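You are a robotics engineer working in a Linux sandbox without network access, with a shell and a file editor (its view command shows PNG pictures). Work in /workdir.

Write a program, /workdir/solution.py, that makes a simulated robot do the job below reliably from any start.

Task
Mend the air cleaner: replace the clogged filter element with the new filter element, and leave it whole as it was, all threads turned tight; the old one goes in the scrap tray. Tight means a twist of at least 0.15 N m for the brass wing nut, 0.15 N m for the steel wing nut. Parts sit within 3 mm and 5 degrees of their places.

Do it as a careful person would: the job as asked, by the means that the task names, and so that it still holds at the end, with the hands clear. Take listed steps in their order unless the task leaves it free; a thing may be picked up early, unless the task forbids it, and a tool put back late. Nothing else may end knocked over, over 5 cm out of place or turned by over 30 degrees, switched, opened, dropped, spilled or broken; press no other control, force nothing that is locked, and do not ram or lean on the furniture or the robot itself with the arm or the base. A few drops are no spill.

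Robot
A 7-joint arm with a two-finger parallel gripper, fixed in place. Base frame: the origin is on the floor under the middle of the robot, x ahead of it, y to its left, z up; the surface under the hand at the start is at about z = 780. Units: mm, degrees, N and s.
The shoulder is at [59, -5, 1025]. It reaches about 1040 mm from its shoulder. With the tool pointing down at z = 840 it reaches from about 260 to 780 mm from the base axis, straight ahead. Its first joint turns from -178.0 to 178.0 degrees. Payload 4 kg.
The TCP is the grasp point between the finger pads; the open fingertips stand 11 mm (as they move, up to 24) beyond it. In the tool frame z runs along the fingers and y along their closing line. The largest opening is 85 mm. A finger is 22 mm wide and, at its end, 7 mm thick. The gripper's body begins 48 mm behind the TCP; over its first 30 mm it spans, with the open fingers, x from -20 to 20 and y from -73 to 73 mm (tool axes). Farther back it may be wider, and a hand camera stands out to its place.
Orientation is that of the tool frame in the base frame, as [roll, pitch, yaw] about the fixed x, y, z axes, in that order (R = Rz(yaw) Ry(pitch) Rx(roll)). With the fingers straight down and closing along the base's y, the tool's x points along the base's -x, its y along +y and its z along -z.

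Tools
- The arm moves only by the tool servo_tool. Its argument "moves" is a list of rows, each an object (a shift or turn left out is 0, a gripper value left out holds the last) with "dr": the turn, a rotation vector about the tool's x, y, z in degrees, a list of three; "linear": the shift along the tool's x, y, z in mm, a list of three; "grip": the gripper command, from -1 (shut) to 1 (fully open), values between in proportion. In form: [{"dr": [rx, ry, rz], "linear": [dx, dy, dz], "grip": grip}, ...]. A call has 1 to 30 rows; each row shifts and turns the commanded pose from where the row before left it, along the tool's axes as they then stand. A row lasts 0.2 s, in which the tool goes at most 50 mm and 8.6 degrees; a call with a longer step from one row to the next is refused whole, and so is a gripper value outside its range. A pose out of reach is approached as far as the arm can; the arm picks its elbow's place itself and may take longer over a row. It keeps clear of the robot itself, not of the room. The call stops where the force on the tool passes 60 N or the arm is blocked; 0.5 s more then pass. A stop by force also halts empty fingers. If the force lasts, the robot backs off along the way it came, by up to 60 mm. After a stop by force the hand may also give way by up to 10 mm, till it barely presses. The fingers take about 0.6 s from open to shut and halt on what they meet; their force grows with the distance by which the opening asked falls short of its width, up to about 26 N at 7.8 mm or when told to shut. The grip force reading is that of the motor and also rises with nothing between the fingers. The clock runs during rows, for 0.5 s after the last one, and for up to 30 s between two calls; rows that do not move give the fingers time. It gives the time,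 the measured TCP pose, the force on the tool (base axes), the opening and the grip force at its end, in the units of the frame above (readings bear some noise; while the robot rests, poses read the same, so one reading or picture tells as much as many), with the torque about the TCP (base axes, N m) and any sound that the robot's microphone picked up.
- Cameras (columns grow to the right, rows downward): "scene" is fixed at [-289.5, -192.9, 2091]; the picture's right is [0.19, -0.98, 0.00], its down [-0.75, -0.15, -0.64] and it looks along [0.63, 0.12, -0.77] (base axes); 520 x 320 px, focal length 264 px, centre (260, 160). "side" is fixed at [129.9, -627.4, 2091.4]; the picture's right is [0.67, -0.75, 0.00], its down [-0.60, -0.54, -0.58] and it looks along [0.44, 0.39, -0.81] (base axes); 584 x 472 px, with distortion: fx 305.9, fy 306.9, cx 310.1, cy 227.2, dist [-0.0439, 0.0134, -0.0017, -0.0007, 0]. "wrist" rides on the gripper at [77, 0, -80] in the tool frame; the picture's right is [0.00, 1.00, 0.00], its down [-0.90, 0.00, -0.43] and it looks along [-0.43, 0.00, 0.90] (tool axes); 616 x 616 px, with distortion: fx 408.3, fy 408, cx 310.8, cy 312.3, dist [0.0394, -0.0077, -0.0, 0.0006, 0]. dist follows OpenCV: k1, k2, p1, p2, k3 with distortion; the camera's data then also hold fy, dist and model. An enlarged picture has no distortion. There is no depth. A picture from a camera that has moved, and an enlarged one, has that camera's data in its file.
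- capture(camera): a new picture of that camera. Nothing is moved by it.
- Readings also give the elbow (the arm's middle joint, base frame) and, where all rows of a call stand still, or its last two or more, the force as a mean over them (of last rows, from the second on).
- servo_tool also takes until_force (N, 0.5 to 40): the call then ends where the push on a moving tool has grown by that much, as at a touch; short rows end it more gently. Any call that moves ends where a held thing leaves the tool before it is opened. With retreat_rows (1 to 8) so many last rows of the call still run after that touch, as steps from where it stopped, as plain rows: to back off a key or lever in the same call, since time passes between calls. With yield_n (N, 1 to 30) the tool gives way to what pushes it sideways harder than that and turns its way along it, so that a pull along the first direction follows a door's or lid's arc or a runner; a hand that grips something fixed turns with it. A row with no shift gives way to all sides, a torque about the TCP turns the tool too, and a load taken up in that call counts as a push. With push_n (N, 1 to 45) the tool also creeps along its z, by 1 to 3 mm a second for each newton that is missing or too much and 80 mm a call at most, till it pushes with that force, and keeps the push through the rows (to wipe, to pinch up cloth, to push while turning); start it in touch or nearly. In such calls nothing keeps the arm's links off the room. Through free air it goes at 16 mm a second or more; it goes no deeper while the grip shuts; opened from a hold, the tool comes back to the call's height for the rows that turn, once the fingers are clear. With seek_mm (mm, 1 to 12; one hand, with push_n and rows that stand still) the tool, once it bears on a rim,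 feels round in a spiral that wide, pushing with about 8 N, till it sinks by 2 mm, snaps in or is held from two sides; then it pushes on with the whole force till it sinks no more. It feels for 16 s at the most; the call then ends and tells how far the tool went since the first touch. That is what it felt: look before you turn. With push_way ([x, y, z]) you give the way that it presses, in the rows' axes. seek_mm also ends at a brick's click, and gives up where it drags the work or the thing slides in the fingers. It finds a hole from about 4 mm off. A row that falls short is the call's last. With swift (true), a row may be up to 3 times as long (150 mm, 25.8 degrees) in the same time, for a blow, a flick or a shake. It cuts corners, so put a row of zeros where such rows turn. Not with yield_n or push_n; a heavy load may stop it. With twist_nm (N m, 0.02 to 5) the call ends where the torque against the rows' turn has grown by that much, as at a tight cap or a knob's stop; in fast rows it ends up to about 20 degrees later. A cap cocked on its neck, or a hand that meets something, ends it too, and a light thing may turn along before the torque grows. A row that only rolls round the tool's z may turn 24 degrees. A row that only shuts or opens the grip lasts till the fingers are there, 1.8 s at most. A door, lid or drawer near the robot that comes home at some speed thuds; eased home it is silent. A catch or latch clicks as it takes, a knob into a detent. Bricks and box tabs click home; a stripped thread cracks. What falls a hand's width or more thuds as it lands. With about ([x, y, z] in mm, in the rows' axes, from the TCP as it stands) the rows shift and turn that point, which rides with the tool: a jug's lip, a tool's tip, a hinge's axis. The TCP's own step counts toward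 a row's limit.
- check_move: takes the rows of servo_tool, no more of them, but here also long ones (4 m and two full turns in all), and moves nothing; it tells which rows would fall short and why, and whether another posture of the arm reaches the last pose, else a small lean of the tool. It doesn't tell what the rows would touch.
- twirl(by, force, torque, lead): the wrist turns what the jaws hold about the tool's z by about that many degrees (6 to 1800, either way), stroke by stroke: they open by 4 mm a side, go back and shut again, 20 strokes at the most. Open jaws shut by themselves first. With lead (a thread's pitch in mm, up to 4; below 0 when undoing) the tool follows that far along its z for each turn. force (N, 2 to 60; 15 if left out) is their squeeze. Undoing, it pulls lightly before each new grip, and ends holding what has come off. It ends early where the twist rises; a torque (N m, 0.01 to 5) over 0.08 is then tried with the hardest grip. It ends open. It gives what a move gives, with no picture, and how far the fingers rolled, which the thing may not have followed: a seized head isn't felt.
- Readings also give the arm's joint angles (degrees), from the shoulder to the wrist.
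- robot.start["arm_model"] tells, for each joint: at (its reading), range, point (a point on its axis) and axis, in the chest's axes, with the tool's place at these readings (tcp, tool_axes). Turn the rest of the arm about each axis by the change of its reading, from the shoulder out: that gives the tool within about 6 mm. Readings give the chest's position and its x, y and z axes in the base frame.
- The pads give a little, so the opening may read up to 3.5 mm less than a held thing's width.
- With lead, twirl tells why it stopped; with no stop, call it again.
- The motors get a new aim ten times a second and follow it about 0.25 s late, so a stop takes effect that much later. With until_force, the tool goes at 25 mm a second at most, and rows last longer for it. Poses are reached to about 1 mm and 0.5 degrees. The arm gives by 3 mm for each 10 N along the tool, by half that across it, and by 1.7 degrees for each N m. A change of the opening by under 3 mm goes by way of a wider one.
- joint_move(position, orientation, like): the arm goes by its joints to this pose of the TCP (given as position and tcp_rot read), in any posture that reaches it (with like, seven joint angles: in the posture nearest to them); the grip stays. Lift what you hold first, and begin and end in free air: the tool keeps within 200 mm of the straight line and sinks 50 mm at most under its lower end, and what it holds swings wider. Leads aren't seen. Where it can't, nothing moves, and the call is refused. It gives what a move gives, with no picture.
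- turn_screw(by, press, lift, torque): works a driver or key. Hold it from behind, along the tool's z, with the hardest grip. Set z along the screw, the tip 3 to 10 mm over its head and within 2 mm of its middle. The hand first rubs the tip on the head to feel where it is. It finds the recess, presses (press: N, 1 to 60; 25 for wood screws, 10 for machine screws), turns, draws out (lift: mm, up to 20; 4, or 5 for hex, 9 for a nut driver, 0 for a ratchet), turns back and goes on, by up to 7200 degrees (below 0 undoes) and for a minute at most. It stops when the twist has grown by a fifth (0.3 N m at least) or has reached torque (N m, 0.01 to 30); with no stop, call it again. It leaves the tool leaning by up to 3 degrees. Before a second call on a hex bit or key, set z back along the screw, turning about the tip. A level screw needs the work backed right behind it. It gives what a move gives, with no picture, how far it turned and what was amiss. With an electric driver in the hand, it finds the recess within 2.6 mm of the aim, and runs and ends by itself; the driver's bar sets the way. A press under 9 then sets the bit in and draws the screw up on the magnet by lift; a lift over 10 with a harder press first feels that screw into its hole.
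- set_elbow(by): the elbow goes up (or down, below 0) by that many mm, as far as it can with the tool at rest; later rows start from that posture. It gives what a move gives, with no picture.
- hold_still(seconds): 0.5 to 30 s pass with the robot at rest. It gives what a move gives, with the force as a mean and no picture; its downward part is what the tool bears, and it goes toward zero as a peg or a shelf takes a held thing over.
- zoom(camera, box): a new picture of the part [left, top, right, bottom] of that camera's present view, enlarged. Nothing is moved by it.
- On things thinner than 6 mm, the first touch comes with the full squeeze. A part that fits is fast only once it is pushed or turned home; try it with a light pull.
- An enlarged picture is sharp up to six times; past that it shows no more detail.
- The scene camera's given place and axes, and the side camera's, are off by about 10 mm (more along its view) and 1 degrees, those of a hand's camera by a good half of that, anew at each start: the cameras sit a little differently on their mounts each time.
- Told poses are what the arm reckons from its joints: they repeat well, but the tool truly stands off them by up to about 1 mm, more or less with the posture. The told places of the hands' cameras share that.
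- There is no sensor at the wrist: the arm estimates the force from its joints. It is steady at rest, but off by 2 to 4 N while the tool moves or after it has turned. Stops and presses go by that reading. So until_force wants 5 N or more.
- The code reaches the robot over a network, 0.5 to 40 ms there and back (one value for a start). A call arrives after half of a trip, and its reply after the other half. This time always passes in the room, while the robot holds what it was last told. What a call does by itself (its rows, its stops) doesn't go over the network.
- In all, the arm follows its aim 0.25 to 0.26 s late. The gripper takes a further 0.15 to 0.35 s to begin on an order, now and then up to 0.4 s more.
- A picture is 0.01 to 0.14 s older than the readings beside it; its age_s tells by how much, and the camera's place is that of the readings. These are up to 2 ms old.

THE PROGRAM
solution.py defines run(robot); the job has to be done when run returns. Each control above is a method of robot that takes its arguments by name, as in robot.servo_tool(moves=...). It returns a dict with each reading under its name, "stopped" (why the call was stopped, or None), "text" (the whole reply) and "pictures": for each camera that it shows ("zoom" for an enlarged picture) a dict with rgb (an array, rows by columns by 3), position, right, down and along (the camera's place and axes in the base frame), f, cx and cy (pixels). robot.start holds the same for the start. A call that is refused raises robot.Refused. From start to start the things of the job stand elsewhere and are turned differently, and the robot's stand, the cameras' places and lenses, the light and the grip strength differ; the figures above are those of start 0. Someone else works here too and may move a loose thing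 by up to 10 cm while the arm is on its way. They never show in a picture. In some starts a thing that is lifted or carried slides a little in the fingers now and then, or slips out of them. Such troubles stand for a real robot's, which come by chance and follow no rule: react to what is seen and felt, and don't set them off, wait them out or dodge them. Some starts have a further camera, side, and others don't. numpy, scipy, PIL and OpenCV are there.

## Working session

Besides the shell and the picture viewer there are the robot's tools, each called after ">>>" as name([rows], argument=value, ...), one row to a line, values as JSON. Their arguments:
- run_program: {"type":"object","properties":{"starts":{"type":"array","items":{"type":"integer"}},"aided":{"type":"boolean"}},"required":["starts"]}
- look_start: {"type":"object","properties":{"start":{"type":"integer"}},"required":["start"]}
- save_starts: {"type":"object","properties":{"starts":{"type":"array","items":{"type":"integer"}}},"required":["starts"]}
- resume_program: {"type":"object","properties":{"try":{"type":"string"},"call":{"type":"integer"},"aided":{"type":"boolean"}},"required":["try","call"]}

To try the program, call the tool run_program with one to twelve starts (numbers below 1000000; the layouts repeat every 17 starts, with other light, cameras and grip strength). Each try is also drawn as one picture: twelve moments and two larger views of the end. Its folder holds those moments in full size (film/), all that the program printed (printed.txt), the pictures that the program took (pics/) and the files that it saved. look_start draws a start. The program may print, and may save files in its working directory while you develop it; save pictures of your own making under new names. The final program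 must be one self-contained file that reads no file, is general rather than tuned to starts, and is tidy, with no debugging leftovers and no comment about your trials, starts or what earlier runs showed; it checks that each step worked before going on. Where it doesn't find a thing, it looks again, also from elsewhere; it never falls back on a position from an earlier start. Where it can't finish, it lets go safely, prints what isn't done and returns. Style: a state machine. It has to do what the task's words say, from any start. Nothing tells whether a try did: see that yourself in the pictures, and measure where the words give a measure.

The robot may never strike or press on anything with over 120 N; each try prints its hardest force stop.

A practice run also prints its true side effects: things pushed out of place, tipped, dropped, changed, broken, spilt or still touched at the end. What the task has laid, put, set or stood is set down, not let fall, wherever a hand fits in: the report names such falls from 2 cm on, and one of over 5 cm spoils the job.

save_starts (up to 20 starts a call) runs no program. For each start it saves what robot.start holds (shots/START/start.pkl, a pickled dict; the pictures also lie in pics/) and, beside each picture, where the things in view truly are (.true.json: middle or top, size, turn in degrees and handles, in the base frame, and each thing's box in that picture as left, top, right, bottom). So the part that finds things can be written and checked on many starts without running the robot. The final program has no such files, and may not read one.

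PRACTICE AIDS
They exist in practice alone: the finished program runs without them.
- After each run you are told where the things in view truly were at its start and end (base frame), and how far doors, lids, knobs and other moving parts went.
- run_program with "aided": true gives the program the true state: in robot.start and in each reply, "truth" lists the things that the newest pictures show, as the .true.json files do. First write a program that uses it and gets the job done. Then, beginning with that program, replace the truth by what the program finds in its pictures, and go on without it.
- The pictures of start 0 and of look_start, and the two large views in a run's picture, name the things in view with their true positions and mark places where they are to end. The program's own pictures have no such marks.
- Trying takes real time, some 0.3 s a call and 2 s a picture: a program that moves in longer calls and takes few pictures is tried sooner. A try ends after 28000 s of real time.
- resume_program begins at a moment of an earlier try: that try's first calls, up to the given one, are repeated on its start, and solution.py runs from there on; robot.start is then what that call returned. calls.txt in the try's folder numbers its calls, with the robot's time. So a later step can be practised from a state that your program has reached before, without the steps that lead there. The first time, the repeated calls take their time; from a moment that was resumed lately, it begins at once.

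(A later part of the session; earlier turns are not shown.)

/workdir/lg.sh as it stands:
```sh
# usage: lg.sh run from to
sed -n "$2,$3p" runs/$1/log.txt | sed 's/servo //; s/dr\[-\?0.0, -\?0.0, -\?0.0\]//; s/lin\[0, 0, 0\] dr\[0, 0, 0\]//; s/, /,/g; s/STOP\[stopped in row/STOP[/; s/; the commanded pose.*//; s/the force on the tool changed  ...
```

View /workdir/runs/021_start31/film.png

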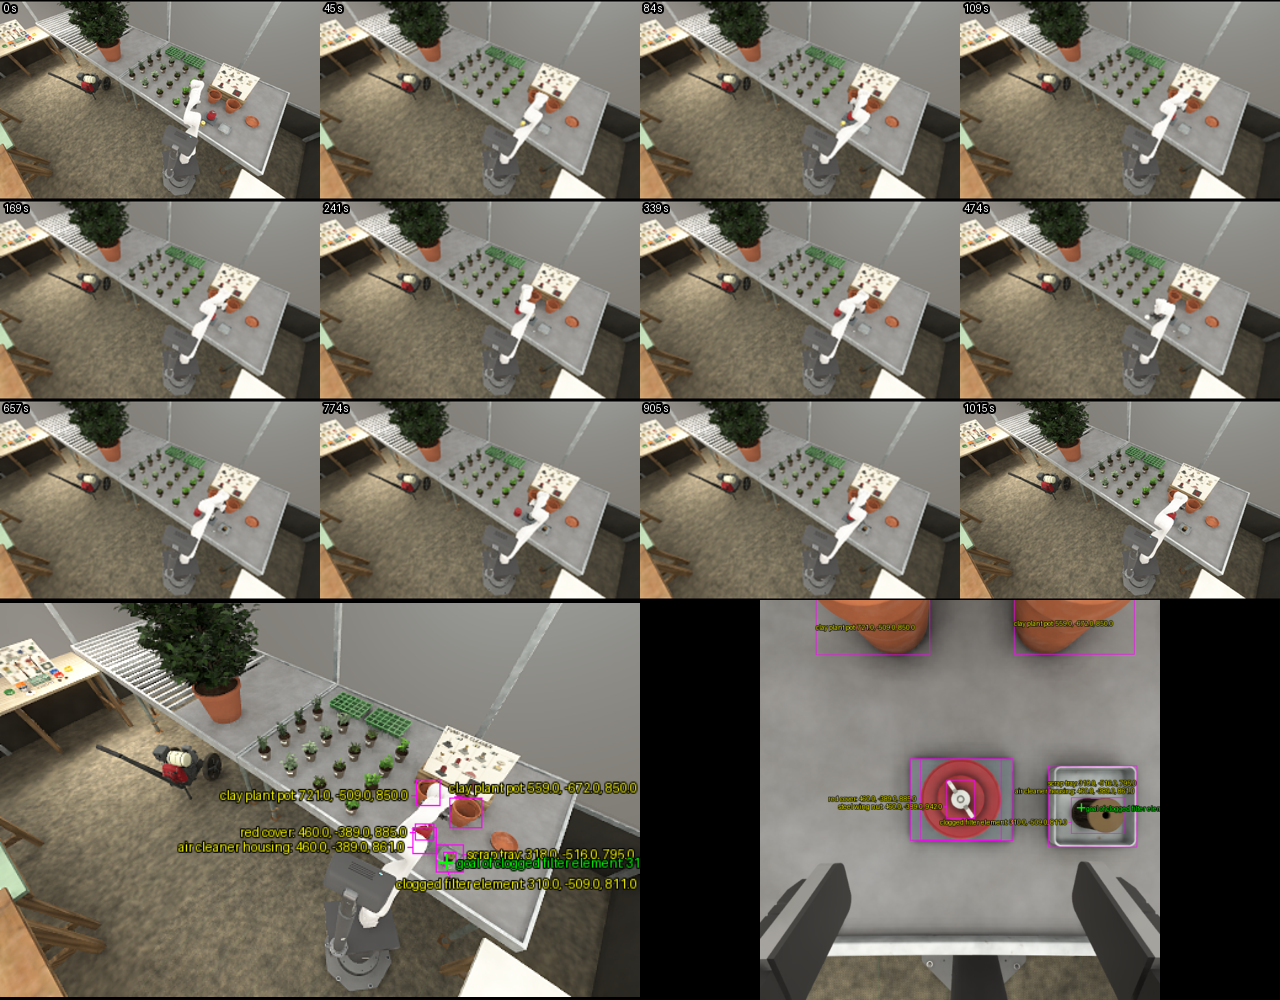

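```bash
cd /workdir && sh lg.sh 021_start18 569 705 175
```

```text
== FIT 02:20:36 brass wing nut call 323 bench 780.0 stud [ 460.24 -317.71 780. ]
#324 t608 n7 lin[0.0,0.0,-155.0] p[274.2,-313.0,984.9] r[179.8,0.1,-71.6] F[0.1,0.1,-2.5] Mz0.01 gap18.1 -4,-17 
 TRUE brass wing nut [273.0,-312.0] 960.0 -71.0 0
#325 t610 n5 lin[27.9,-128.8,-0.0] dr[0.0,0.0,-33.6] p[400.7,-268.5,983.9] r[179.9,0.2,-38.3] F[1.0,0.0,-1.4] Mz0.06 gap18.1 -15,-6 
 TRUE brass wing nut [399.0,-268.0] 959.0 -38.0 0
#326 zoom pic75 [155,0,467,311]
 find_part dish of the housing foot[ 456.91 -317.55 780. ] tilt0.0 sup0.42 w0
#327 zoom pic76 [259,70,380,191]
 find_part stud foot[ 460.49 -317.62 780. ] tilt0.0 sup0.83 w0
#328 t613 n12 lin[52.3,46.3,-0.2] dr[0.0,0.0,-90.0] p[460.6,-317.9,983.9] r[-179.9,0.0,51.6] F[0.0,-0.4,-0.7] Mz0.04 gap18.1 -34,75 
 TRUE brass wing nut [459.0,-319.0] 959.0 52.0 0
#329 zoom pic77 [203,308,408,513]
 check_held True [-0.33 -0.08 13.7 ] sup0.57 lean0.0 loose[-3.52 0.01 17.38][ 0.03 0.02 -1. ]
#330 t614 n3 lin[0.1,-0.0,12.8] {uf10} p[461.1,-317.1,971.1] r[180.0,0.1,51.6] F[1.3,0.1,-0.7] Mz-0.09 gap18.1 -34,74 
 TRUE brass wing nut [460.0,-319.0] 946.0 52.0 0
#331 t617 n12 lin[0.0,0.0,44.4] {uf9} p[460.9,-316.9,935.2] r[180.0,0.1,51.5] F[-0.9,0.5,-1.9] Mz0.12 gap18.1 -33,73 STOP[ 12: force
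 TRUE brass wing nut [460.0,-318.0] 910.0 53.0 0
== START_THREAD 02:20:47 brass wing nut call 331 bench 780.0 stud [ 460.49 -317.62 780. ]
#332 t618 n1 lin[-0.1,-0.0,2.7] p[460.9,-316.9,935.2] r[179.9,0.1,51.5] F[-1.8,1.2,2.2] Mz0.11 gap18.1 -33,73 
#333 t621 n15 lin[-0.4,1.0,0.6] dr[0.0,0.0,180.0] {'twist_nm': 0.8} p[459.5,-318.5,934.3] r[-179.8,0.0,-127.9] F[1.2,-2.7,5.8] Mz-0.02 gap18.1 13,-83 
 TRUE brass wing nut [460.0,-318.0] 910.0 -126.0 0
#334 t623 n4 lin[0.0,0.0,-6.4] p[459.5,-318.6,934.3] r[179.9,0.0,-128.3] F[3.8,-5.2,-8.8] Mz-0.08 gap18.1 13,-83 
 comes_free False undone2268
#335 t623 n1 lin[0.0,0.0,3.4] p[459.5,-318.6,934.3] r[179.9,0.0,-128.3] F[1.8,-3.8,-4.9] Mz-0.07 gap18.1 13,-83 
== SCREW_DOWN 02:20:56 brass wing nut call 335 bench 780.0 stud [ 460.49 -317.62 780. ]
#336 t628 n16 lin[0.0,-0.2,-0.5] dr[0.0,0.0,-180.0] g[50] p[459.9,-318.0,935.9] r[179.9,0.1,51.9] F[0.9,-0.3,1.6] Mz-0.08 gap50.0 -30,75 
#337 t630 n1 g[0] p[459.8,-317.9,935.8] r[179.9,0.1,51.9] F[0.4,0.7,1.9] Mz0.02 gap18.1 -30,75 
#338 t634 n15 lin[1.1,-1.6,0.3] dr[0.0,0.0,180.0] {'twist_nm': 0.5} p[460.5,-317.5,935.3] r[-179.9,0.0,-128.1] F[-0.6,1.4,0.6] Mz-0.16 gap18.1 13,-83 
 TRUE brass wing nut [460.0,-318.0] 909.0 55.0 0
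#339 t638 n16 lin[-0.2,0.4,0.4] dr[0.0,0.0,-180.0] g[50] p[460.2,-318.4,936.0] r[-179.8,0.1,52.0] F[-0.5,0.7,-0.8] Mz-0.04 gap50.0 -30,75 
#340 t639 n1 g[0] p[460.3,-317.5,935.9] r[-179.8,0.1,52.0] F[-1.9,1.5,-0.9] Mz-0.12 gap18.1 -30,75 
#341 t643 n15 lin[0.7,-0.1,-0.3] dr[0.0,0.0,180.0] {'twist_nm': 0.5} p[460.1,-317.8,934.9] r[179.8,-0.3,-128.6] F[-0.1,-3.2,0.9] Mz-0.08 gap18.1 14,-83 
 TRUE brass wing nut [460.0,-318.0] 908.0 -125.0 0
#342 t647 n16 lin[-0.2,0.0,1.1] dr[0.0,0.0,-180.0] g[50] p[460.9,-317.9,934.4] r[179.8,0.0,51.9] F[1.0,-3.5,1.2] Mz0.07 gap50.0 -31,75 
#343 t648 n1 g[0] p[460.4,-317.4,934.4] r[179.9,0.0,51.9] F[0.5,-2.7,1.3] Mz0.05 gap18.1 -31,75 
#344 t652 n15 lin[0.4,0.3,0.4] dr[0.0,0.0,180.0] {'twist_nm': 0.5} p[460.1,-318.0,933.3] r[179.9,0.0,-128.4] F[-1.9,-2.3,-0.6] Mz0.06 gap18.1 15,-82 
 TRUE brass wing nut [460.0,-318.0] 908.0 56.0 0
#345 t656 n16 lin[-0.1,-0.1,0.3] dr[0.0,0.0,-180.0] g[50] p[460.5,-318.4,933.6] r[179.9,0.0,51.8] F[1.4,0.9,-1.0] Mz-0.03 gap50.0 -31,75 
#346 t657 n1 g[0] p[459.9,-317.9,934.3] r[-179.9,0.1,51.8] F[-2.0,0.8,-2.1] Mz-0.05 gap18.1 -31,75 
 TRUE new filter element [461.0,-318.0] 838.0 118.0 0
#347 t661 n15 lin[0.9,-1.5,-0.2] dr[0.0,0.0,180.0] {'twist_nm': 0.5} p[460.4,-317.7,933.5] r[179.6,-0.1,-128.3] F[-3.0,-1.6,1.5] Mz0.16 gap18.1 14,-83 
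 TRUE brass wing nut [460.0,-318.0] 907.0 -122.0 0
#348 t665 n16 lin[-0.2,0.4,0.8] dr[0.0,0.0,-180.0] g[50] p[461.9,-317.6,933.3] r[-179.9,0.0,51.9] F[-0.1,1.3,3.1] Mz-0.01 gap50.0 -30,75 
#349 t667 n1 g[0] p[460.8,-317.0,932.9] r[-179.8,-0.1,51.9] F[-1.9,1.5,3.8] Mz-0.03 gap18.1 -30,75 
 TRUE white retaining plate [460.0,-319.0] 893.0 -136.0 0
#350 t670 n15 lin[0.2,1.9,0.7] dr[0.0,0.0,180.0] {'twist_nm': 0.5} p[459.4,-318.8,932.2] r[179.9,-0.5,-128.4] F[-2.4,-3.8,-1.9] Mz0.04 gap17.8 14,-83 
 TRUE brass wing nut [460.0,-318.0] 907.0 64.0 0
#351 t675 n16 lin[-0.2,-0.4,0.0] dr[0.0,0.0,-180.0] g[50] p[460.9,-318.1,933.1] r[-179.9,0.1,52.0] F[-1.6,-0.5,-1.7] Mz-0.05 gap49.6 -30,75 
#352 t676 n1 g[0] p[460.4,-317.8,933.1] r[-179.8,0.1,52.0] F[-3.5,2.0,-1.5] Mz0.0 gap17.8 -30,75 
#353 t680 n15 lin[0.0,-0.6,-0.1] dr[0.0,0.0,180.0] {'twist_nm': 0.5} p[460.2,-318.0,932.2] r[179.9,0.0,-128.4] F[0.4,-0.7,0.4] Mz0.03 gap17.8 14,-83 
 TRUE brass wing nut [460.0,-318.0] 906.0 -115.0 0
#354 t684 n16 lin[0.0,0.1,0.8] dr[0.0,0.0,-180.0] g[50] p[460.6,-318.4,931.7] r[179.9,0.0,52.0] F[0.7,-1.4,-0.7] Mz0.01 gap49.6 -30,75 
#355 t685 n1 g[0] p[460.1,-317.9,931.1] r[180.0,0.0,51.9] F[-0.8,0.2,-0.7] Mz-0.01 gap17.8 -30,75 
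#356 t689 n15 lin[0.4,-1.2,1.2] dr[0.0,0.0,180.0] {'twist_nm': 0.5} p[460.5,-317.7,930.2] r[179.8,-0.1,-128.2] F[-1.6,0.1,1.9] Mz0.1 gap17.0 14,-83 
 TRUE brass wing nut [460.0,-318.0] 905.0 66.0 0
#357 t693 n16 lin[-0.1,0.3,-0.5] dr[0.0,0.0,-180.0] g[50] p[461.5,-317.6,930.1] r[179.9,0.2,51.8] F[1.2,2.9,2.3] Mz0.01 gap49.6 -30,75 
#358 t694 n1 g[0] p[460.7,-317.1,930.2] r[-180.0,0.2,51.8] F[-1.2,4.6,3.1] Mz-0.05 gap17.8 -30,75 
#359 t698 n15 lin[0.2,1.3,1.3] dr[0.0,0.0,180.0] {'twist_nm': 0.5} p[459.7,-318.6,929.5] r[179.8,-0.1,-128.4] F[-1.0,-3.8,1.5] Mz0.06 gap17.0 14,-82 
 TRUE brass wing nut [460.0,-318.0] 905.0 -113.0 0
#360 t702 n16 lin[-0.1,-0.3,-0.8] dr[0.0,0.0,-180.0] g[50] p[460.4,-318.4,929.7] r[179.9,0.2,52.1] F[0.5,-1.9,-1.2] Mz-0.04 gap49.6 -30,75 
 TRUE brass wing nut [460.0,-318.0] 905.0 -114.0 0
#361 t704 n1 g[0] p[460.1,-317.9,929.3] r[-179.9,0.2,51.7] F[-2.4,-0.6,0.2] Mz-0.04 gap17.0 -30,75 
#362 t708 n15 lin[0.5,-1.3,1.6] dr[0.0,0.0,180.0] {'twist_nm': 0.5} p[460.4,-317.7,928.6] r[179.8,0.1,-128.2] F[-4.0,-1.4,0.8] Mz0.13 gap17.0 15,-82 
 TRUE brass wing nut [460.0,-318.0] 904.0 67.0 0
#363 t713 n16 lin[-0.1,0.3,-1.1] dr[0.0,0.0,-180.0] g[50] p[461.1,-318.2,929.0] r[180.0,0.3,51.9] F[0.0,-0.6,0.5] Mz0.04 gap49.6 -29,75 
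#364 t714 n1 g[0] p[460.5,-317.6,930.0] r[-179.9,0.3,51.9] F[-2.9,0.9,1.5] Mz-0.01 gap17.0 -29,75 
#365 t718 n15 lin[0.0,-0.1,0.3] dr[0.0,0.0,180.0] {'twist_nm': 0.5} p[460.1,-317.8,929.2] r[179.8,0.0,-128.4] F[-1.6,-1.2,-2.0] Mz0.11 gap17.0 16,-82 
 TRUE brass wing nut [460.0,-318.0] 903.0 -113.0 0
#366 t722 n16 lin[-0.0,0.0,0.3] dr[0.0,0.0,-180.0] g[50] p[461.5,-317.9,929.4] r[179.9,0.2,51.8] F[1.4,1.3,-2.4] Mz0.07 gap49.6 -29,76 
#367 t723 n1 g[0] p[460.9,-317.1,930.1] r[180.0,0.2,51.8] F[-0.8,2.6,-1.5] Mz0.17 gap17.0 -29,76 
#368 t724 n2 lin[0.5,0.0,-0.9] dr[0.0,0.0,22.5] {'twist_nm': 0.5} p[461.1,-317.4,930.0] r[-179.7,0.2,29.4] F[-3.9,0.2,0.6] Mz-0.11 gap17.0 -24,56 
 TRUE brass wing nut [460.0,-318.0] 903.0 -135.0 0
#369 t725 n2 lin[-0.0,0.2,0.1] dr[0.0,0.0,22.5] {'twist_nm': 0.5} p[461.2,-317.6,929.9] r[-179.9,0.2,6.9] F[-2.1,-0.6,0.1] Mz-0.04 gap17.0 -18,36 
 TRUE brass wing nut [460.0,-318.0] 903.0 -158.0 0
#370 t726 n2 lin[-0.0,0.2,0.1] dr[0.0,0.0,22.5] {'twist_nm': 0.5} p[461.1,-318.0,930.1] r[-179.9,0.3,-15.7] F[-4.2,-0.2,-0.6] Mz0.11 gap17.0 -12,17 
 TRUE brass wing nut [460.0,-318.0] 903.0 180.0 0
#371 t726 n2 lin[-0.0,0.2,0.1] dr[0.0,0.0,22.5] {'twist_nm': 0.5} p[461.0,-318.2,930.0] r[179.9,0.4,-38.3] F[-2.0,-0.2,-0.5] Mz0.05 gap17.0 -6,-3 
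 TRUE brass wing nut [460.0,-318.0] 903.0 157.0 0
#372 t728 n2 lin[-0.0,0.2,0.1] dr[0.0,0.0,22.5] {'twist_nm': 0.5} p[460.9,-318.4,929.9] r[179.7,0.2,-60.9] F[-3.2,0.3,1.2] Mz-0.03 gap17.0 -0,-23 
 TRUE brass wing nut [460.0,-318.0] 903.0 135.0 0
#373 t728 n2 lin[-0.0,0.2,0.1] dr[0.0,0.0,22.5] {'twist_nm': 0.5} p[460.4,-318.5,929.7] r[179.8,0.0,-83.5] F[-3.6,-2.0,-0.6] Mz0.09 gap17.0 4,-43 
 TRUE brass wing nut [460.0,-318.0] 903.0 112.0 0
#374 t729 n2 lin[-0.0,0.2,0.1] dr[0.0,0.0,22.5] {'twist_nm': 0.5} p[460.1,-318.5,929.6] r[179.8,0.0,-105.8] F[-4.5,-1.2,0.6] Mz-0.08 gap17.0 10,-62 
 TRUE brass wing nut [460.0,-318.0] 903.0 90.0 0
#375 t730 n2 lin[-0.0,0.2,0.1] dr[0.0,0.0,22.5] {'twist_nm': 0.5} p[459.9,-318.2,929.5] r[179.9,-0.4,-128.3] F[-2.9,0.8,-0.7] Mz0.1 gap17.0 16,-82 
 TRUE brass wing nut [460.0,-318.0] 903.0 67.0 0
#376 t735 n16 lin[-0.0,-0.4,1.0] dr[0.0,0.0,-180.0] g[50] p[460.4,-318.6,928.9] r[-180.0,0.0,51.9] F[0.9,0.7,-0.3] Mz-0.01 gap49.6 -29,76 
#377 t736 n1 g[0] p[460.3,-317.6,928.7] r[-179.9,-0.1,51.9] F[-0.2,3.1,0.3] Mz0.08 gap17.0 -29,76 
#378 t737 n2 lin[0.1,-0.3,-0.1] dr[0.0,0.0,22.5] {'twist_nm': 0.5} p[460.4,-317.6,928.6] r[-179.8,0.2,29.2] F[-5.2,1.0,0.3] Mz-0.15 gap17.0 -25,55 
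 TRUE brass wing nut [460.0,-318.0] 903.0 45.0 0
#379 t738 n2 lin[0.1,-0.0,0.1] dr[0.0,0.0,22.5] {'twist_nm': 0.5} p[460.4,-317.6,928.5] r[-179.9,0.2,7.0] F[-3.3,3.1,-1.0] Mz0.25 gap17.0 -19,36 
 TRUE brass wing nut [460.0,-318.0] 903.0 23.0 0
#380 t739 n2 lin[0.1,-0.0,0.1] dr[0.0,0.0,22.5] {'twist_nm': 0.5} p[460.5,-317.6,928.5] r[-180.0,0.4,-15.6] F[-2.3,-1.0,2.9] Mz-0.21 gap17.0 -13,16 
 TRUE brass wing nut [460.0,-318.0] 903.0 0.0 0
#381 t740 n2 lin[0.1,-0.0,0.1] dr[0.0,0.0,22.5] {'twist_nm': 0.5} p[460.4,-317.6,928.4] r[-179.9,0.2,-38.3] F[-1.7,-0.2,-3.5] Mz0.23 gap17.0 -7,-3 
 TRUE brass wing nut [460.0,-318.0] 902.0 -22.0 0
#382 t740 n2 lin[0.1,-0.0,0.1] dr[0.0,0.0,22.5] {'twist_nm': 0.5} p[460.4,-317.6,928.3] r[-180.0,0.2,-60.9] F[-4.5,-0.1,0.3] Mz-0.14 gap17.0 -1,-23 
 TRUE brass wing nut [460.0,-318.0] 902.0 -45.0 0
#383 t741 n2 lin[0.1,-0.0,0.1] dr[0.0,0.0,22.5] {'twist_nm': 0.5} p[460.4,-317.6,928.3] r[179.9,0.0,-83.7] F[-2.8,1.0,0.7] Mz0.06 gap17.0 5,-42 
 TRUE brass wing nut [460.0,-318.0] 902.0 -68.0 0
#384 t742 n2 lin[0.1,-0.0,0.1] dr[0.0,0.0,22.5] {'twist_nm': 0.5} p[460.4,-317.6,928.2] r[179.8,0.0,-106.0] F[-3.8,-0.1,-0.2] Mz0.17 gap17.0 9,-63 
 TRUE brass wing nut [460.0,-318.0] 902.0 -90.0 0
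#385 t743 n2 lin[0.1,-0.0,0.1] dr[0.0,0.0,22.5] {'twist_nm': 0.5} p[460.2,-317.9,928.1] r[179.8,0.0,-128.5] F[-3.2,0.6,1.0] Mz-0.14 gap17.0 15,-82 
 TRUE brass wing nut [460.0,-318.0] 902.0 -113.0 0
#386 t747 n16 lin[-0.1,0.1,0.2] dr[0.0,0.0,-180.0] g[50] p[461.1,-318.5,928.9] r[179.9,0.2,52.0] F[-1.3,1.6,1.1] Mz-0.15 gap49.6 -29,76 
 TRUE brass wing nut [460.0,-318.0] 902.0 -112.0 0
#387 t749 n1 g[0] p[460.3,-317.7,928.9] r[-179.9,0.1,52.0] F[-3.2,3.8,-0.1] Mz0.0 gap17.0 -29,76 
#388 t750 n2 lin[-0.1,-0.3,-0.8] dr[0.0,0.0,22.5] {'twist_nm': 0.5} p[460.3,-317.8,928.8] r[-179.8,0.1,29.2] F[1.3,-1.3,-1.9] Mz-0.19 gap17.0 -24,56 
 TRUE brass wing nut [460.0,-318.0] 902.0 -135.0 0
#389 t751 n2 lin[0.1,-0.1,0.1] dr[0.0,0.0,22.5] {'twist_nm': 0.5} p[460.2,-317.8,928.8] r[-179.9,0.1,6.7] F[-0.3,1.9,-2.7] Mz0.04 gap17.0 -18,36 
 TRUE brass wing nut [460.0,-318.0] 902.0 -158.0 0
#390 t752 n2 lin[0.1,-0.1,0.1] dr[0.0,0.0,22.5] {'twist_nm': 0.5} p[460.2,-317.7,928.8] r[179.8,0.0,-15.7] F[0.0,0.2,-4.1] Mz0.01 gap17.0 -12,17 
 TRUE brass wing nut [460.0,-318.0] 902.0 -180.0 0
#391 t753 n2 lin[0.1,-0.1,0.1] dr[0.0,0.0,22.5] {'twist_nm': 0.5} p[460.3,-317.8,929.2] r[-179.9,0.0,-38.1] F[-2.4,-0.2,-3.3] Mz0.21 gap18.1 -6,-3 
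 TRUE brass wing nut [460.0,-318.0] 902.0 165.0 0
#392 t754 n2 lin[0.1,-0.1,0.1] dr[0.0,0.0,22.5] {'twist_nm': 0.5} p[460.4,-317.9,929.4] r[-179.8,0.1,-60.0] F[0.7,-1.0,2.3] Mz0.28 gap18.1 -1,-22 
 TRUE brass wing nut [460.0,-318.0] 902.0 152.0 0
#393 t756 n2 lin[0.1,-0.1,0.0] dr[0.0,0.0,22.5] {'twist_nm': 0.5} p[460.2,-317.8,929.4] r[-179.9,0.0,-81.0] F[-0.2,-1.2,-0.9] Mz0.46 gap18.5 3,-41 STOP[ 2: the torque grew by 
 TRUE brass wing nut [460.0,-318.0] 902.0 132.0 0
#394 hold_ t756 {'seconds': 0.5} p[460.3,-317.8,929.4] r[-179.9,0.0,-80.9] F[-1.3,0.3,0.8] Mz0.36 gap18.5 3,-40 
#395 hold_ t758 {'seconds': 0.5} p[460.2,-317.7,929.4] r[-179.9,0.0,-80.9] F[-0.3,-0.2,-0.1] Mz0.38 gap18.5 3,-41 
#396 hold_ t759 {'seconds': 0.5} p[460.2,-317.7,929.3] r[-179.9,0.0,-81.0] F[0.2,-0.1,0.4] Mz0.4 gap18.5 3,-41 
#397 hold_ t760 {'seconds': 0.5} p[460.2,-317.7,929.3] r[-179.9,0.0,-81.0] F[-1.0,-0.5,0.3] Mz0.38 gap18.5 3,-41 
 twist 0.38
#398 t761 n1 g[50] p[460.3,-317.7,928.5] r[-179.9,0.0,-81.5] F[0.4,-0.3,0.2] Mz0.0 gap50.3 4,-41 
#399 hold_ t762 {'seconds': 0.5} p[460.3,-317.8,928.6] r[-179.9,0.0,-81.5] F[0.7,-0.4,0.2] Mz0.03 gap50.3 4,-41 
#400 hold_ t764 {'seconds': 0.5} p[460.3,-317.7,928.6] r[-179.9,0.0,-81.5] F[0.4,-0.3,0.1] Mz0.0 gap50.3 4,-41 
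#401 hold_ t764 {'seconds': 0.5} p[460.3,-317.8,928.6] r[-179.9,0.0,-81.5] F[0.4,-0.2,-0.1] Mz0.0 gap50.3 4,-41 
#402 hold_ t766 {'seconds': 0.5} p[460.3,-317.8,928.6] r[-179.9,0.0,-81.5] F[0.3,-0.4,0.1] Mz-0.04 gap50.3 4,-41 
 twist -0.0
 is_tight True undone-25
#403 t767 n1 g[36] p[460.3,-317.7,928.6] r[-179.9,0.0,-81.5] F[0.1,-0.5,-0.1] Mz-0.02 gap36.3 4,-41 
#404 t768 n3 lin[0.0,-0.1,-45.0] p[460.3,-317.6,973.5] r[-179.9,0.0,-81.5] F[-1.2,-0.6,-1.6] Mz-0.11 gap36.3 4,-41 
#405 zoom pic78 [212,240,396,424]
 TRUE foam sleeve [460.0,-319.0] 838.0 -136.0 0
 find_part brass wing nut foot[ 460.56 -318.55 902. ] tilt0.0 sup0.40 w132
== FETCH 02:24:37 red cover call 405 bench 780.0 stud [ 460.49 -317.62 780. ]
```

```bash
cd /workdir && for s in 18 25 21 26 30 31 32 33; do echo "--- $s"; grep -n "is_tight\|TRUE air cleaner\|^!!" runs/021_start$s/log.txt | cut -c1-110 | head -24; done
```

```text
--- 18
6:      TRUE air cleaner housing [460.0, -318.0] 780.0 -135.0 0
699:    is_tight True undone-25
888:    is_tight True undone90
965:!! Stuck the stud was not found
--- 25
6:      TRUE air cleaner housing [530.0, -460.0] 780.0 -135.0 0
108:      TRUE air cleaner housing [530.0, -459.0] 780.0 -135.0 0
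132:      TRUE air cleaner housing [530.0, -460.0] 780.0 -135.0 0
248:      TRUE air cleaner housing [530.0, -459.0] 780.0 -135.0 0
454:!! Setback a move was stopped in row 7: the held thing left the tool
733:    is_tight True undone-25
927:    is_tight True undone70
1004:!! Stuck the stud was not found
--- 21
6:      TRUE air cleaner housing [460.0, -389.0] 780.0 -135.0 0
564:!! Setback it is not where it was
733:    is_tight True undone-27
781:!! Setback it stops 5.4 mm over its seat
958:    is_tight True undone89
1032:!! Stuck the stud was not found
--- 26
6:      TRUE air cleaner housing [495.0, -283.0] 780.0 -135.0 0
708:    is_tight False undone-25
724:    is_tight False undone-27
739:    is_tight False undone-33
754:    is_tight False undone-38
769:    is_tight False undone-40
784:    is_tight True undone-41
969:    is_tight False undone98
986:    is_tight False undone91
1001:    is_tight False undone87
1016:    is_tight False undone81
1031:    is_tight False undone76
1045:    is_tight True undone74
1119:!! Stuck the stud was not found
--- 30
6:      TRUE air cleaner housing [601.0, -318.0] 780.0 -135.0 0
154:!! Setback a move was stopped in row 1: the held thing left the tool
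438:!! Setback it is not where it was
736:    is_tight True undone-47
921:    is_tight False undone95
936:    is_tight False undone92
951:    is_tight False undone89
966:    is_tight False undone85
981:    is_tight False undone82
996:    is_tight False undone78
1011:    is_tight False undone74
1026:    is_tight False undone71
1042:    is_tight False undone68
1046:      TRUE air cleaner housing [601.0, -318.0] 780.0 -136.0 0
1058:    is_tight False undone67
1078:    is_tight False undone66
1087:      TRUE air cleaner housing [601.0, -318.0] 780.0 -137.0 0
1099:    is_tight False undone64
1108:      TRUE air cleaner housing [601.0, -317.0] 780.0 -140.0 0
1120:    is_tight False undone61
1129:      TRUE air cleaner housing [602.0, -317.0] 780.0 -141.0 0
1141:    is_tight False undone58
1150:      TRUE air cleaner housing [601.0, -317.0] 780.0 -143.0 0
1162:    is_tight False undone53
--- 31
5:      TRUE air cleaner housing [460.0, -389.0] 780.0 -135.0 0
722:    is_tight True undone-49
910:    is_tight True undone90
--- 32
6:      TRUE air cleaner housing [566.0, -353.0] 780.0 -135.0 0
557:!! Setback it is not where it was
731:    is_tight True undone-24
919:    is_tight True undone90
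--- 33
6:      TRUE air cleaner housing [460.0, -460.0] 780.0 -135.0 0
471:!! Setback it is not where it was
722:    is_tight False undone-22
737:    is_tight False undone-25
752:    is_tight False undone-30
767:    is_tight False undone-34
782:    is_tight False undone-37
797:    is_tight False undone-39
812:    is_tight False undone-41
819:      TRUE air cleaner housing [460.0, -459.0] 780.0 -136.0 0
831:    is_tight False undone-48
838:      TRUE air cleaner housing [460.0, -458.0] 780.0 -141.0 0
850:    is_tight False undone-51
857:      TRUE air cleaner housing [460.0, -459.0] 780.0 -142.0 0
869:    is_tight False undone-57
876:      TRUE air cleaner housing [460.0, -458.0] 780.0 -144.0 0
888:    is_tight False undone-60
895:      TRUE air cleaner housing [461.0, -458.0] 780.0 -146.0 0
907:    is_tight False undone-63
922:    is_tight True undone-64
1039:      TRUE air cleaner housing [461.0, -459.0] 780.0 -146.0 0
1116:    is_tight True undone92
1204:!! Stuck the stud was not found
```

```bash
cd /workdir && sh lg.sh 021_start26 690 786 150 | grep -v "TRUE [fnwr]"; echo; sh lg.sh 021_start30 900 955 150
```

```text
 TRUE brass wing nut [495.0,-283.0] 902.0 170.0 0
#391 t761 n2 lin[0.1,-0.3,0.1] dr[0.0,0.0,22.5] {'twist_nm': 0.5} p[495.1,-283.1,928.8] r[-179.8,0.1,-32.9] F[-0.3,1.4,-1.2] Mz0.03 gap17.5 1,1 
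 TRUE brass wing nut [495.0,-283.0] 902.0 167.0 0
#392 t762 n2 lin[0.1,-0.3,0.1] dr[0.0,0.0,22.5] {'twist_nm': 0.5} p[495.2,-283.1,929.0] r[-180.0,0.2,-54.8] F[0.3,-1.3,0.8] Mz0.3 gap17.8 7,-18 
 TRUE brass wing nut [495.0,-283.0] 902.0 157.0 0
#393 t763 n2 lin[0.1,-0.3,0.0] dr[0.0,0.0,22.5] {'twist_nm': 0.5} p[495.1,-283.0,929.0] r[179.9,0.1,-76.0] F[-1.3,0.3,1.5] Mz0.23 gap18.5 12,-37 STOP[
 TRUE brass wing nut [495.0,-283.0] 902.0 137.0 0
#394 hold_ t764 {'seconds': 0.5} p[495.1,-283.0,929.0] r[179.9,0.1,-75.9] F[0.3,-0.8,1.2] Mz0.12 gap18.5 12,-37 
#395 hold_ t765 {'seconds': 0.5} p[495.1,-283.0,929.0] r[179.9,0.1,-75.9] F[0.2,-0.3,2.9] Mz0.1 gap18.5 12,-37 
#396 hold_ t766 {'seconds': 0.5} p[495.1,-283.0,929.0] r[179.9,0.1,-75.9] F[0.1,-0.7,1.1] Mz0.17 gap18.5 12,-37 
#397 hold_ t767 {'seconds': 0.5} p[495.1,-283.0,929.0] r[179.9,0.1,-75.9] F[0.3,-1.2,1.6] Mz0.16 gap18.5 12,-37 
 twist 0.14
#398 t769 n1 g[50] p[495.3,-283.0,927.8] r[179.9,0.1,-76.4] F[0.2,-0.4,1.0] Mz-0.1 gap50.4 12,-37 
#399 hold_ t770 {'seconds': 0.5} p[495.3,-283.0,927.9] r[179.9,0.1,-76.4] F[0.2,-0.5,1.3] Mz-0.13 gap50.4 12,-37 
#400 hold_ t771 {'seconds': 0.5} p[495.3,-283.0,927.9] r[179.9,0.1,-76.4] F[0.2,-0.6,1.1] Mz-0.1 gap50.4 12,-37 
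#401 hold_ t772 {'seconds': 0.5} p[495.3,-283.0,927.9] r[179.9,0.1,-76.4] F[0.1,-0.5,1.0] Mz-0.09 gap50.4 12,-37 
#402 hold_ t773 {'seconds': 0.5} p[495.2,-283.0,927.9] r[179.9,0.1,-76.4] F[0.1,-0.5,1.3] Mz-0.08 gap50.4 12,-37 
 twist -0.1
 is_tight False undone-25
#403 t774 n1 g[0] p[495.3,-283.0,927.9] r[179.9,0.1,-76.0] F[-0.5,-0.3,2.4] Mz0.1 gap18.5 12,-37 
 TRUE brass wing nut [495.0,-283.0] 902.0 136.0 0
#404 t775 n3 lin[-0.4,-0.5,1.0] dr[0.1,0.1,22.5] {'twist_nm': 0.5} p[495.2,-282.5,927.9] r[179.8,0.1,-78.4] F[-1.2,1.1,-0.5] Mz0.0 gap17.8 13,-39 STOP
 TRUE brass wing nut [495.0,-283.0] 902.0 130.0 0
#405 hold_ t776 {'seconds': 0.5} p[495.2,-282.6,927.9] r[179.9,0.2,-78.4] F[-1.6,2.1,-0.3] Mz-0.01 gap17.8 13,-39 
#406 hold_ t777 {'seconds': 0.5} p[495.2,-282.6,927.9] r[179.9,0.2,-78.4] F[-1.1,2.4,-0.3] Mz0.07 gap17.8 13,-39 
#407 hold_ t778 {'seconds': 0.5} p[495.2,-282.6,927.9] r[179.9,0.2,-78.4] F[-1.1,2.5,-0.9] Mz0.11 gap17.8 13,-39 
#408 hold_ t779 {'seconds': 0.5} p[495.2,-282.6,927.9] r[179.9,0.2,-78.4] F[-1.6,3.2,-0.3] Mz0.1 gap17.8 13,-39 
 twist 0.07
#409 t780 n1 g[50] p[495.2,-282.9,928.0] r[179.9,0.2,-78.4] F[-0.2,1.2,-0.7] Mz0.1 gap50.0 13,-39 
#410 hold_ t781 {'seconds': 0.5} p[495.2,-282.8,927.9] r[179.9,0.2,-78.4] F[-0.4,1.1,-0.8] Mz0.1 gap50.0 13,-39 
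#411 hold_ t782 {'seconds': 0.5} p[495.2,-282.8,927.9] r[179.9,0.2,-78.4] F[0.0,1.4,-0.5] Mz0.11 gap50.0 13,-39 
#412 hold_ t783 {'seconds': 0.5} p[495.2,-282.8,927.9] r[179.9,0.2,-78.4] F[-0.4,1.4,-0.2] Mz0.12 gap50.0 13,-39 
#413 hold_ t784 {'seconds': 0.5} p[495.2,-282.8,927.9] r[179.9,0.2,-78.4] F[-0.3,1.2,-0.4] Mz0.11 gap50.0 13,-39 
 twist 0.11
 is_tight False undone-27
#414 t785 n1 g[0] p[495.2,-282.8,928.0] r[179.9,0.2,-78.4] F[0.2,1.0,-0.8] Mz0.12 gap17.8 13,-39 
#415 t786 n3 lin[0.1,-0.4,-0.1] dr[0.2,0.1,22.5] {'twist_nm': 0.5} p[495.3,-283.4,928.0] r[179.9,0.2,-83.8] F[0.0,-0.3,0.6] Mz-0.06 gap17.8 14,-43 STO
 TRUE brass wing nut [495.0,-283.0] 902.0 124.0 0
#416 hold_ t787 {'seconds': 0.5} p[495.3,-283.3,928.0] r[179.9,0.2,-83.3] F[-0.2,-0.1,0.6] Mz-0.05 gap17.8 14,-43 
#417 hold_ t788 {'seconds': 0.5} p[495.3,-283.3,928.0] r[179.9,0.2,-83.3] F[-0.4,0.3,0.6] Mz-0.03 gap17.8 14,-43 
#418 hold_ t789 {'seconds': 0.5} p[495.3,-283.3,928.0] r[179.9,0.2,-83.3] F[0.0,0.3,0.2] Mz0.02 gap17.8 14,-43 
#419 hold_ t790 {'seconds': 0.5} p[495.3,-283.3,928.0] r[179.9,0.2,-83.2] F[0.0,0.1,0.1] Mz0.02 gap17.8 14,-43 
 twist -0.01
#420 t791 n1 g[50] p[495.3,-283.3,927.9] r[179.9,0.2,-83.2] F[0.2,0.2,-0.1] Mz0.04 gap50.0 14,-43 
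#421 hold_ t792 {'seconds': 0.5} p[495.3,-283.3,927.9] r[179.9,0.2,-83.2] F[-0.1,-0.1,0.0] Mz0.03 gap50.0 14,-43 
#422 hold_ t793 {'seconds': 0.5} p[495.3,-283.3,927.9] r[179.9,0.2,-83.2] F[0.2,0.0,0.0] Mz0.04 gap50.0 14,-43 
#423 hold_ t794 {'seconds': 0.5} p[495.3,-283.3,927.9] r[179.9,0.2,-83.2] F[0.1,0.0,-0.1] Mz0.05 gap50.0 14,-43 
#424 hold_ t795 {'seconds': 0.5} p[495.3,-283.3,928.0] r[179.9,0.2,-83.2] F[0.0,0.3,-0.2] Mz0.05 gap50.0 14,-43 
 twist 0.04
 is_tight False undone-33
#425 t797 n1 g[0] p[495.3,-283.3,928.0] r[179.9,0.2,-83.2] F[0.2,0.0,-0.2] Mz0.05 gap17.8 14,-43 
#426 t798 n3 lin[-0.8,-0.3,-0.0] dr[0.1,0.2,22.5] {'twist_nm': 0.5} p[495.3,-283.1,928.0] r[179.9,0.1,-89.2] F[1.0,-1.1,1.1] Mz-0.03 gap17.8 16,-48 ST
 TRUE brass wing nut [495.0,-283.0] 902.0 122.0 0
#427 hold_ t799 {'seconds': 0.5} p[495.3,-283.1,927.9] r[179.9,0.1,-89.1] F[0.9,-1.6,0.8] Mz0.05 gap17.8 16,-48 
#428 hold_ t800 {'seconds': 0.5} p[495.3,-283.1,927.9] r[179.9,0.1,-89.1] F[0.3,-1.1,1.0] Mz0.08 gap17.8 16,-48 
#429 hold_ t801 {'seconds': 0.5} p[495.3,-283.1,927.9] r[179.9,0.1,-89.0] F[-0.1,-0.2,2.6] Mz0.08 gap17.8 16,-48 
#430 hold_ t802 {'seconds': 0.5} p[495.3,-283.1,927.9] r[179.9,0.1,-89.0] F[-0.2,-0.5,2.5] Mz0.16 gap17.8 16,-48 
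 twist 0.09
#431 t803 n1 g[50] p[495.3,-283.1,928.0] r[179.9,0.1,-89.0] F[0.1,-0.3,1.4] Mz0.02 gap50.0 16,-48 
#432 hold_ t804 {'seconds': 0.5} p[495.3,-283.1,927.9] r[179.9,0.1,-89.0] F[0.4,-0.4,1.3] Mz0.02 gap50.0 16,-48 
#433 hold_ t805 {'seconds': 0.5} p[495.3,-283.1,927.9] r[179.9,0.1,-89.0] F[0.1,-0.2,1.3] Mz0.04 gap50.0 16,-48 
#434 hold_ t806 {'seconds': 0.5} p[495.3,-283.1,927.9] r[179.9,0.1,-89.0] F[0.3,0.0,1.5] Mz0.04 gap50.0 16,-48 
#435 hold_ t807 {'seconds': 0.5} p[495.3,-283.1,927.9] r[179.9,0.1,-89.0] F[0.2,-0.5,1.6] Mz0.03 gap50.0 16,-48 
 twist 0.03
 is_tight False undone-38
#436 t808 n1 g[0] p[495.3,-283.1,928.0] r[179.9,0.1,-89.0] F[0.8,-1.3,0.9] Mz0.07 gap17.8 16,-48 
#437 t809 n3 lin[-0.5,-0.3,-0.0] dr[0.1,0.1,22.5] {'twist_nm': 0.5} p[495.3,-282.7,928.0] r[179.9,0.1,-90.7] F[-0.7,-0.1,0.7] Mz0.24 gap17.8 16,-49 ST
 TRUE brass wing nut [495.0,-283.0] 902.0 121.0 0
#438 hold_ t810 {'seconds': 0.5} p[495.2,-282.7,928.0] r[179.9,0.1,-90.7] F[-0.9,0.7,1.0] Mz0.27 gap17.8 16,-49 
#439 hold_ t811 {'seconds': 0.5} p[495.2,-282.7,928.0] r[179.9,0.2,-90.7] F[-0.7,0.9,1.1] Mz0.27 gap17.8 16,-49 
#440 hold_ t812 {'seconds': 0.5} p[495.2,-282.7,927.9] r[179.9,0.2,-90.7] F[0.0,0.8,0.5] Mz0.28 gap17.8 16,-49 
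#441 hold_ t813 {'seconds': 0.5} p[495.2,-282.7,927.9] r[179.9,0.2,-90.7] F[-0.9,2.1,1.2] Mz0.26 gap17.8 16,-49 
 twist 0.27
#442 t814 n1 g[50] p[495.2,-282.7,927.9] r[179.9,0.1,-91.2] F[-0.7,1.1,0.8] Mz0.11 gap50.0 16,-50 
#443 hold_ t815 {'seconds': 0.5} p[495.2,-282.7,927.9] r[179.9,0.1,-91.2] F[-0.7,1.0,0.8] Mz0.1 gap50.0 16,-50 
#444 hold_ t816 {'seconds': 0.5} p[495.2,-282.7,927.9] r[179.9,0.1,-91.2] F[-0.6,0.9,0.7] Mz0.1 gap50.0 16,-50 
#445 hold_ t817 {'seconds': 0.5} p[495.2,-282.7,927.9] r[179.9,0.1,-91.2] F[-0.3,0.9,0.7] Mz0.1 gap50.0 16,-50 
#446 hold_ t818 {'seconds': 0.5} p[495.2,-282.7,927.9] r[179.9,0.2,-91.2] F[-0.4,0.8,0.7] Mz0.11 gap50.0 16,-50 
 twist 0.1
 is_tight False undone-40
#447 t820 n1 g[0] p[495.2,-282.7,928.0] r[-180.0,0.2,-91.0] F[0.5,0.5,0.4] Mz0.2 gap17.8 16,-50 
#448 t821 n3 lin[-0.1,-0.4,-0.0] dr[0.1,0.1,22.5] {'twist_nm': 0.5} p[495.2,-282.9,927.9] r[180.0,0.2,-92.1] F[-0.4,-2.4,-0.3] Mz0.32 gap18.5 17,-50 S
 TRUE brass wing nut [495.0,-283.0] 902.0 120.0 0
#449 hold_ t822 {'seconds': 0.5} p[495.2,-282.9,928.0] r[180.0,0.2,-92.4] F[-0.5,-2.0,1.1] Mz0.37 gap18.5 17,-51 
#450 hold_ t823 {'seconds': 0.5} p[495.2,-282.9,927.9] r[180.0,0.2,-92.4] F[0.1,-2.6,-0.5] Mz0.25 gap18.5 17,-51 
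#451 hold_ t824 {'seconds': 0.5} p[495.2,-282.9,928.0] r[180.0,0.2,-92.4] F[-0.3,-2.3,0.7] Mz0.35 gap18.5 17,-51 
#452 hold_ t825 {'seconds': 0.5} p[495.2,-282.9,928.0] r[180.0,0.2,-92.4] F[0.2,-2.8,-0.3] Mz0.26 gap18.5 17,-51 
 twist 0.31
#453 t826 n1 g[50] p[495.1,-282.8,928.0] r[180.0,0.2,-93.2] F[-0.4,-2.5,-0.3] Mz0.03 gap50.4 17,-51 
#454 hold_ t827 {'seconds': 0.5} p[495.1,-282.8,928.0] r[180.0,0.2,-93.2] F[-0.3,-2.5,-0.1] Mz0.03 gap50.4 17,-51 
#455 hold_ t828 {'seconds': 0.5} p[495.1,-282.8,928.0] r[180.0,0.2,-93.2] F[-0.2,-2.4,0.0] Mz0.02 gap50.4 17,-51 
#456 hold_ t829 {'seconds': 0.5} p[495.1,-282.8,928.0] r[180.0,0.2,-93.2] F[-0.1,-2.4,0.0] Mz-0.02 gap50.4 17,-51 
#457 hold_ t830 {'seconds': 0.5} p[495.1,-282.9,928.0] r[180.0,0.2,-93.2] F[-0.1,-2.7,0.1] Mz0.0 gap50.4 17,-51 
 twist 0.01
 is_tight True undone-41
#458 t831 n1 g[36] p[495.1,-282.9,928.0] r[180.0,0.2,-93.2] F[-0.1,-2.5,0.0] Mz0.0 gap36.4 17,-51 
#459 t832 n3 lin[-0.2,0.0,-45.0] p[495.1,-283.0,973.5] r[180.0,0.1,-93.2] F[-0.1,-1.6,-1.2] Mz-0.21 gap36.4 18,-52 

#515 t989 n16 lin[-0.0,-0.4,1.0] dr[0.0,0.0,-180.0] g[50] p[600.4,-319.7,958.1] r[179.8,0.2,59.3] F[0.9,0.3,-0.4] Mz0.2 gap50.3 -11,86 
#516 t990 n1 g[0] p[600.6,-319.0,958.8] r[179.9,0.2,59.3] F[1.9,-0.1,-0.4] Mz0.1 gap17.7 -11,86 
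#517 t991 n2 lin[-0.4,-0.3,-0.7] dr[0.0,0.0,22.5] {'twist_nm': 0.5} p[600.5,-318.8,958.7] r[180.0,0.1,36.9] F[-1.9,0.8,1.6] Mz0.11 gap17.7 -6,65 
 TRUE steel wing nut [601.0,-318.0] 932.0 -130.0 0
#518 t992 n2 lin[0.0,-0.3,0.1] dr[0.0,0.0,22.5] {'twist_nm': 0.5} p[600.5,-318.6,958.8] r[-179.8,0.2,14.4] F[0.9,-0.6,-1.8] Mz0.23 gap17.7 -2,44 
 TRUE steel wing nut [601.0,-318.0] 932.0 -144.0 0
#519 t993 n2 lin[0.0,-0.3,0.1] dr[0.0,0.0,22.5] {'twist_nm': 0.5} p[600.7,-318.2,959.0] r[-179.8,0.1,-7.5] F[-3.7,0.6,-0.6] Mz0.46 gap18.0 2,24 
 TRUE steel wing nut [601.0,-318.0] 932.0 -156.0 0
#520 t994 n2 lin[0.0,-0.3,0.1] dr[0.0,0.0,22.5] {'twist_nm': 0.5} p[600.6,-318.0,959.0] r[-179.9,0.1,-25.2] F[0.6,0.2,0.5] Mz-0.14 gap18.0 6,8 STOP[ 2
 TRUE steel wing nut [601.0,-318.0] 932.0 -176.0 0
#521 hold_ t996 {'seconds': 0.5} p[600.6,-318.0,959.1] r[-179.9,0.1,-25.0] F[-0.2,-0.4,0.3] Mz-0.09 gap18.0 6,8 
#522 hold_ t996 {'seconds': 0.5} p[600.6,-318.0,959.1] r[-179.9,0.1,-24.9] F[3.3,-0.4,-1.0] Mz-0.11 gap18.0 6,8 
#523 hold_ t998 {'seconds': 0.5} p[600.6,-318.0,959.0] r[-179.9,0.1,-24.9] F[1.8,-1.5,-1.7] Mz-0.15 gap18.0 6,8 
#524 hold_ t999 {'seconds': 0.5} p[600.6,-318.0,959.0] r[-179.9,0.1,-24.8] F[2.9,-0.5,1.1] Mz-0.06 gap18.0 6,8 
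 twist -0.1
#525 t1000 n1 g[50] p[600.6,-318.0,959.0] r[-179.9,0.1,-25.3] F[3.5,-1.8,1.8] Mz0.09 gap49.6 6,8 
#526 hold_ t1001 {'seconds': 0.5} p[600.6,-318.0,959.0] r[-179.9,0.1,-25.3] F[3.5,-1.3,1.5] Mz0.07 gap49.6 6,8 
#527 hold_ t1002 {'seconds': 0.5} p[600.6,-318.0,959.0] r[-179.9,0.1,-25.3] F[3.3,-2.0,1.3] Mz0.08 gap49.6 6,8 
#528 hold_ t1003 {'seconds': 0.5} p[600.6,-318.0,959.0] r[-179.9,0.1,-25.3] F[3.5,-1.7,1.2] Mz0.07 gap49.6 6,8 
#529 hold_ t1004 {'seconds': 0.5} p[600.6,-318.0,959.0] r[-179.9,0.1,-25.3] F[3.4,-1.0,1.4] Mz0.06 gap49.6 6,8 
 twist 0.07
 is_tight False undone95
#530 t1005 n1 g[0] p[600.6,-318.0,959.1] r[-179.9,0.1,-25.3] F[3.6,-1.1,1.6] Mz0.13 gap18.0 6,8 
#531 t1006 n3 lin[-0.1,0.0,0.5] dr[-0.1,0.1,22.5] {'twist_nm': 0.5} p[600.7,-318.0,959.1] r[-179.9,0.1,-28.6] F[-0.9,0.9,0.8] Mz-0.05 gap18.0 7,5 STOP
 TRUE steel wing nut [601.0,-318.0] 932.0 -179.0 0
#532 hold_ t1007 {'seconds': 0.5} p[600.7,-318.0,959.0] r[-179.9,0.1,-28.4] F[-1.7,-0.1,0.8] Mz-0.09 gap18.0 7,5 
#533 hold_ t1008 {'seconds': 0.5} p[600.7,-318.0,959.0] r[-179.9,0.1,-28.4] F[-1.2,-0.3,0.7] Mz0.02 gap18.0 7,5 
#534 hold_ t1009 {'seconds': 0.5} p[600.7,-318.0,959.0] r[-179.9,0.1,-28.3] F[-0.2,-0.8,-1.0] Mz0.02 gap18.0 7,5 
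#535 hold_ t1010 {'seconds': 0.5} p[600.7,-318.0,959.0] r[-179.9,0.1,-28.3] F[-0.4,-1.3,-0.2] Mz0.09 gap18.0 7,5 
 twist 0.01
#536 t1012 n1 g[50] p[600.7,-318.0,959.1] r[-179.9,0.1,-28.3] F[-0.2,-1.1,-2.3] Mz0.02 gap49.6 7,5 
#537 hold_ t1013 {'seconds': 0.5} p[600.7,-318.0,959.0] r[-179.9,0.1,-28.3] F[0.0,-1.7,-1.7] Mz0.03 gap49.6 7,5 
#538 hold_ t1014 {'seconds': 0.5} p[600.7,-318.0,959.0] r[-179.9,0.1,-28.3] F[0.4,-0.8,-1.8] Mz0.0 gap49.6 7,5 
#539 hold_ t1015 {'seconds': 0.5} p[600.7,-318.0,959.0] r[-179.9,0.1,-28.3] F[-0.1,-1.5,-1.3] Mz0.0 gap49.6 7,5 
#540 hold_ t1016 {'seconds': 0.5} p[600.7,-318.0,959.0] r[-179.9,0.1,-28.3] F[-0.2,-1.6,-1.3] Mz-0.01 gap49.6 7,5 
 twist 0.0
 is_tight False undone92
#541 t1018 n1 g[0] p[600.7,-318.0,959.1] r[-179.9,0.1,-28.3] F[-0.4,1.6,0.3] Mz-0.08 gap18.0 7,5 
#542 t1019 n3 lin[-0.1,0.1,0.6] dr[-0.1,0.1,22.5] {'twist_nm': 0.5} p[600.7,-318.0,959.1] r[-179.9,0.1,-31.5] F[-0.5,-3.4,-0.5] Mz-0.18 gap18.0 7,2 ST
 TRUE steel wing nut [601.0,-318.0] 932.0 177.0 0
#543 hold_ t1020 {'seconds': 0.5} p[600.7,-318.0,959.1] r[-179.9,0.2,-31.4] F[0.6,-2.9,-0.4] Mz0.02 gap18.0 7,2 
#544 hold_ t1021 {'seconds': 0.5} p[600.8,-318.0,959.1] r[-179.9,0.2,-31.3] F[-0.8,-2.8,0.4] Mz-0.07 gap18.0 7,2 
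#545 hold_ t1022 {'seconds': 0.5} p[600.7,-318.0,959.1] r[-179.9,0.2,-31.2] F[-2.0,-2.0,-0.5] Mz0.13 gap18.0 7,2 
#546 hold_ t1023 {'seconds': 0.5} p[600.7,-318.0,959.1] r[-179.9,0.2,-31.2] F[-1.6,-1.6,0.1] Mz0.03 gap18.0 7,2 
 twist 0.03
#547 t1024 n1 g[50] p[600.7,-318.0,959.1] r[-179.9,0.2,-31.2] F[0.0,-0.2,0.3] Mz0.15 gap49.6 7,2 
#548 hold_ t1025 {'seconds': 0.5} p[600.7,-318.0,959.1] r[-179.9,0.2,-31.2] F[0.0,-0.1,0.4] Mz0.18 gap49.6 7,2 
#549 hold_ t1026 {'seconds': 0.5} p[600.7,-318.0,959.0] r[-179.9,0.2,-31.2] F[-0.3,-0.5,0.5] Mz0.23 gap49.6 7,2 
#550 hold_ t1027 {'seconds': 0.5} p[600.7,-318.0,959.1] r[-179.9,0.2,-31.2] F[-0.1,0.1,0.6] Mz0.2 gap49.6 7,2 
#551 hold_ t1028 {'seconds': 0.5} p[600.7,-318.0,959.0] r[-179.9,0.2,-31.2] F[0.4,-0.5,-0.1] Mz0.19 gap49.6 7,2 
 twist 0.2
 is_tight False undone89
#552 t1030 n1 g[0] p[600.7,-318.0,959.1] r[-179.9,0.2,-31.2] F[1.1,-0.8,0.8] Mz0.17 gap18.0 7,2 
#553 t1031 n3 lin[-0.1,0.0,0.6] dr[-0.1,0.1,22.5] {'twist_nm': 0.5} p[600.8,-318.0,959.1] r[-179.9,0.1,-35.5] F[-2.8,-1.1,0.6] Mz-0.15 gap18.0 8,-2 ST
 TRUE steel wing nut [601.0,-318.0] 932.0 173.0 0
#554 hold_ t1032 {'seconds': 0.5} p[600.8,-318.0,959.1] r[-179.9,0.2,-35.3] F[-2.7,0.1,0.5] Mz-0.12 gap18.0 8,-2 
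```

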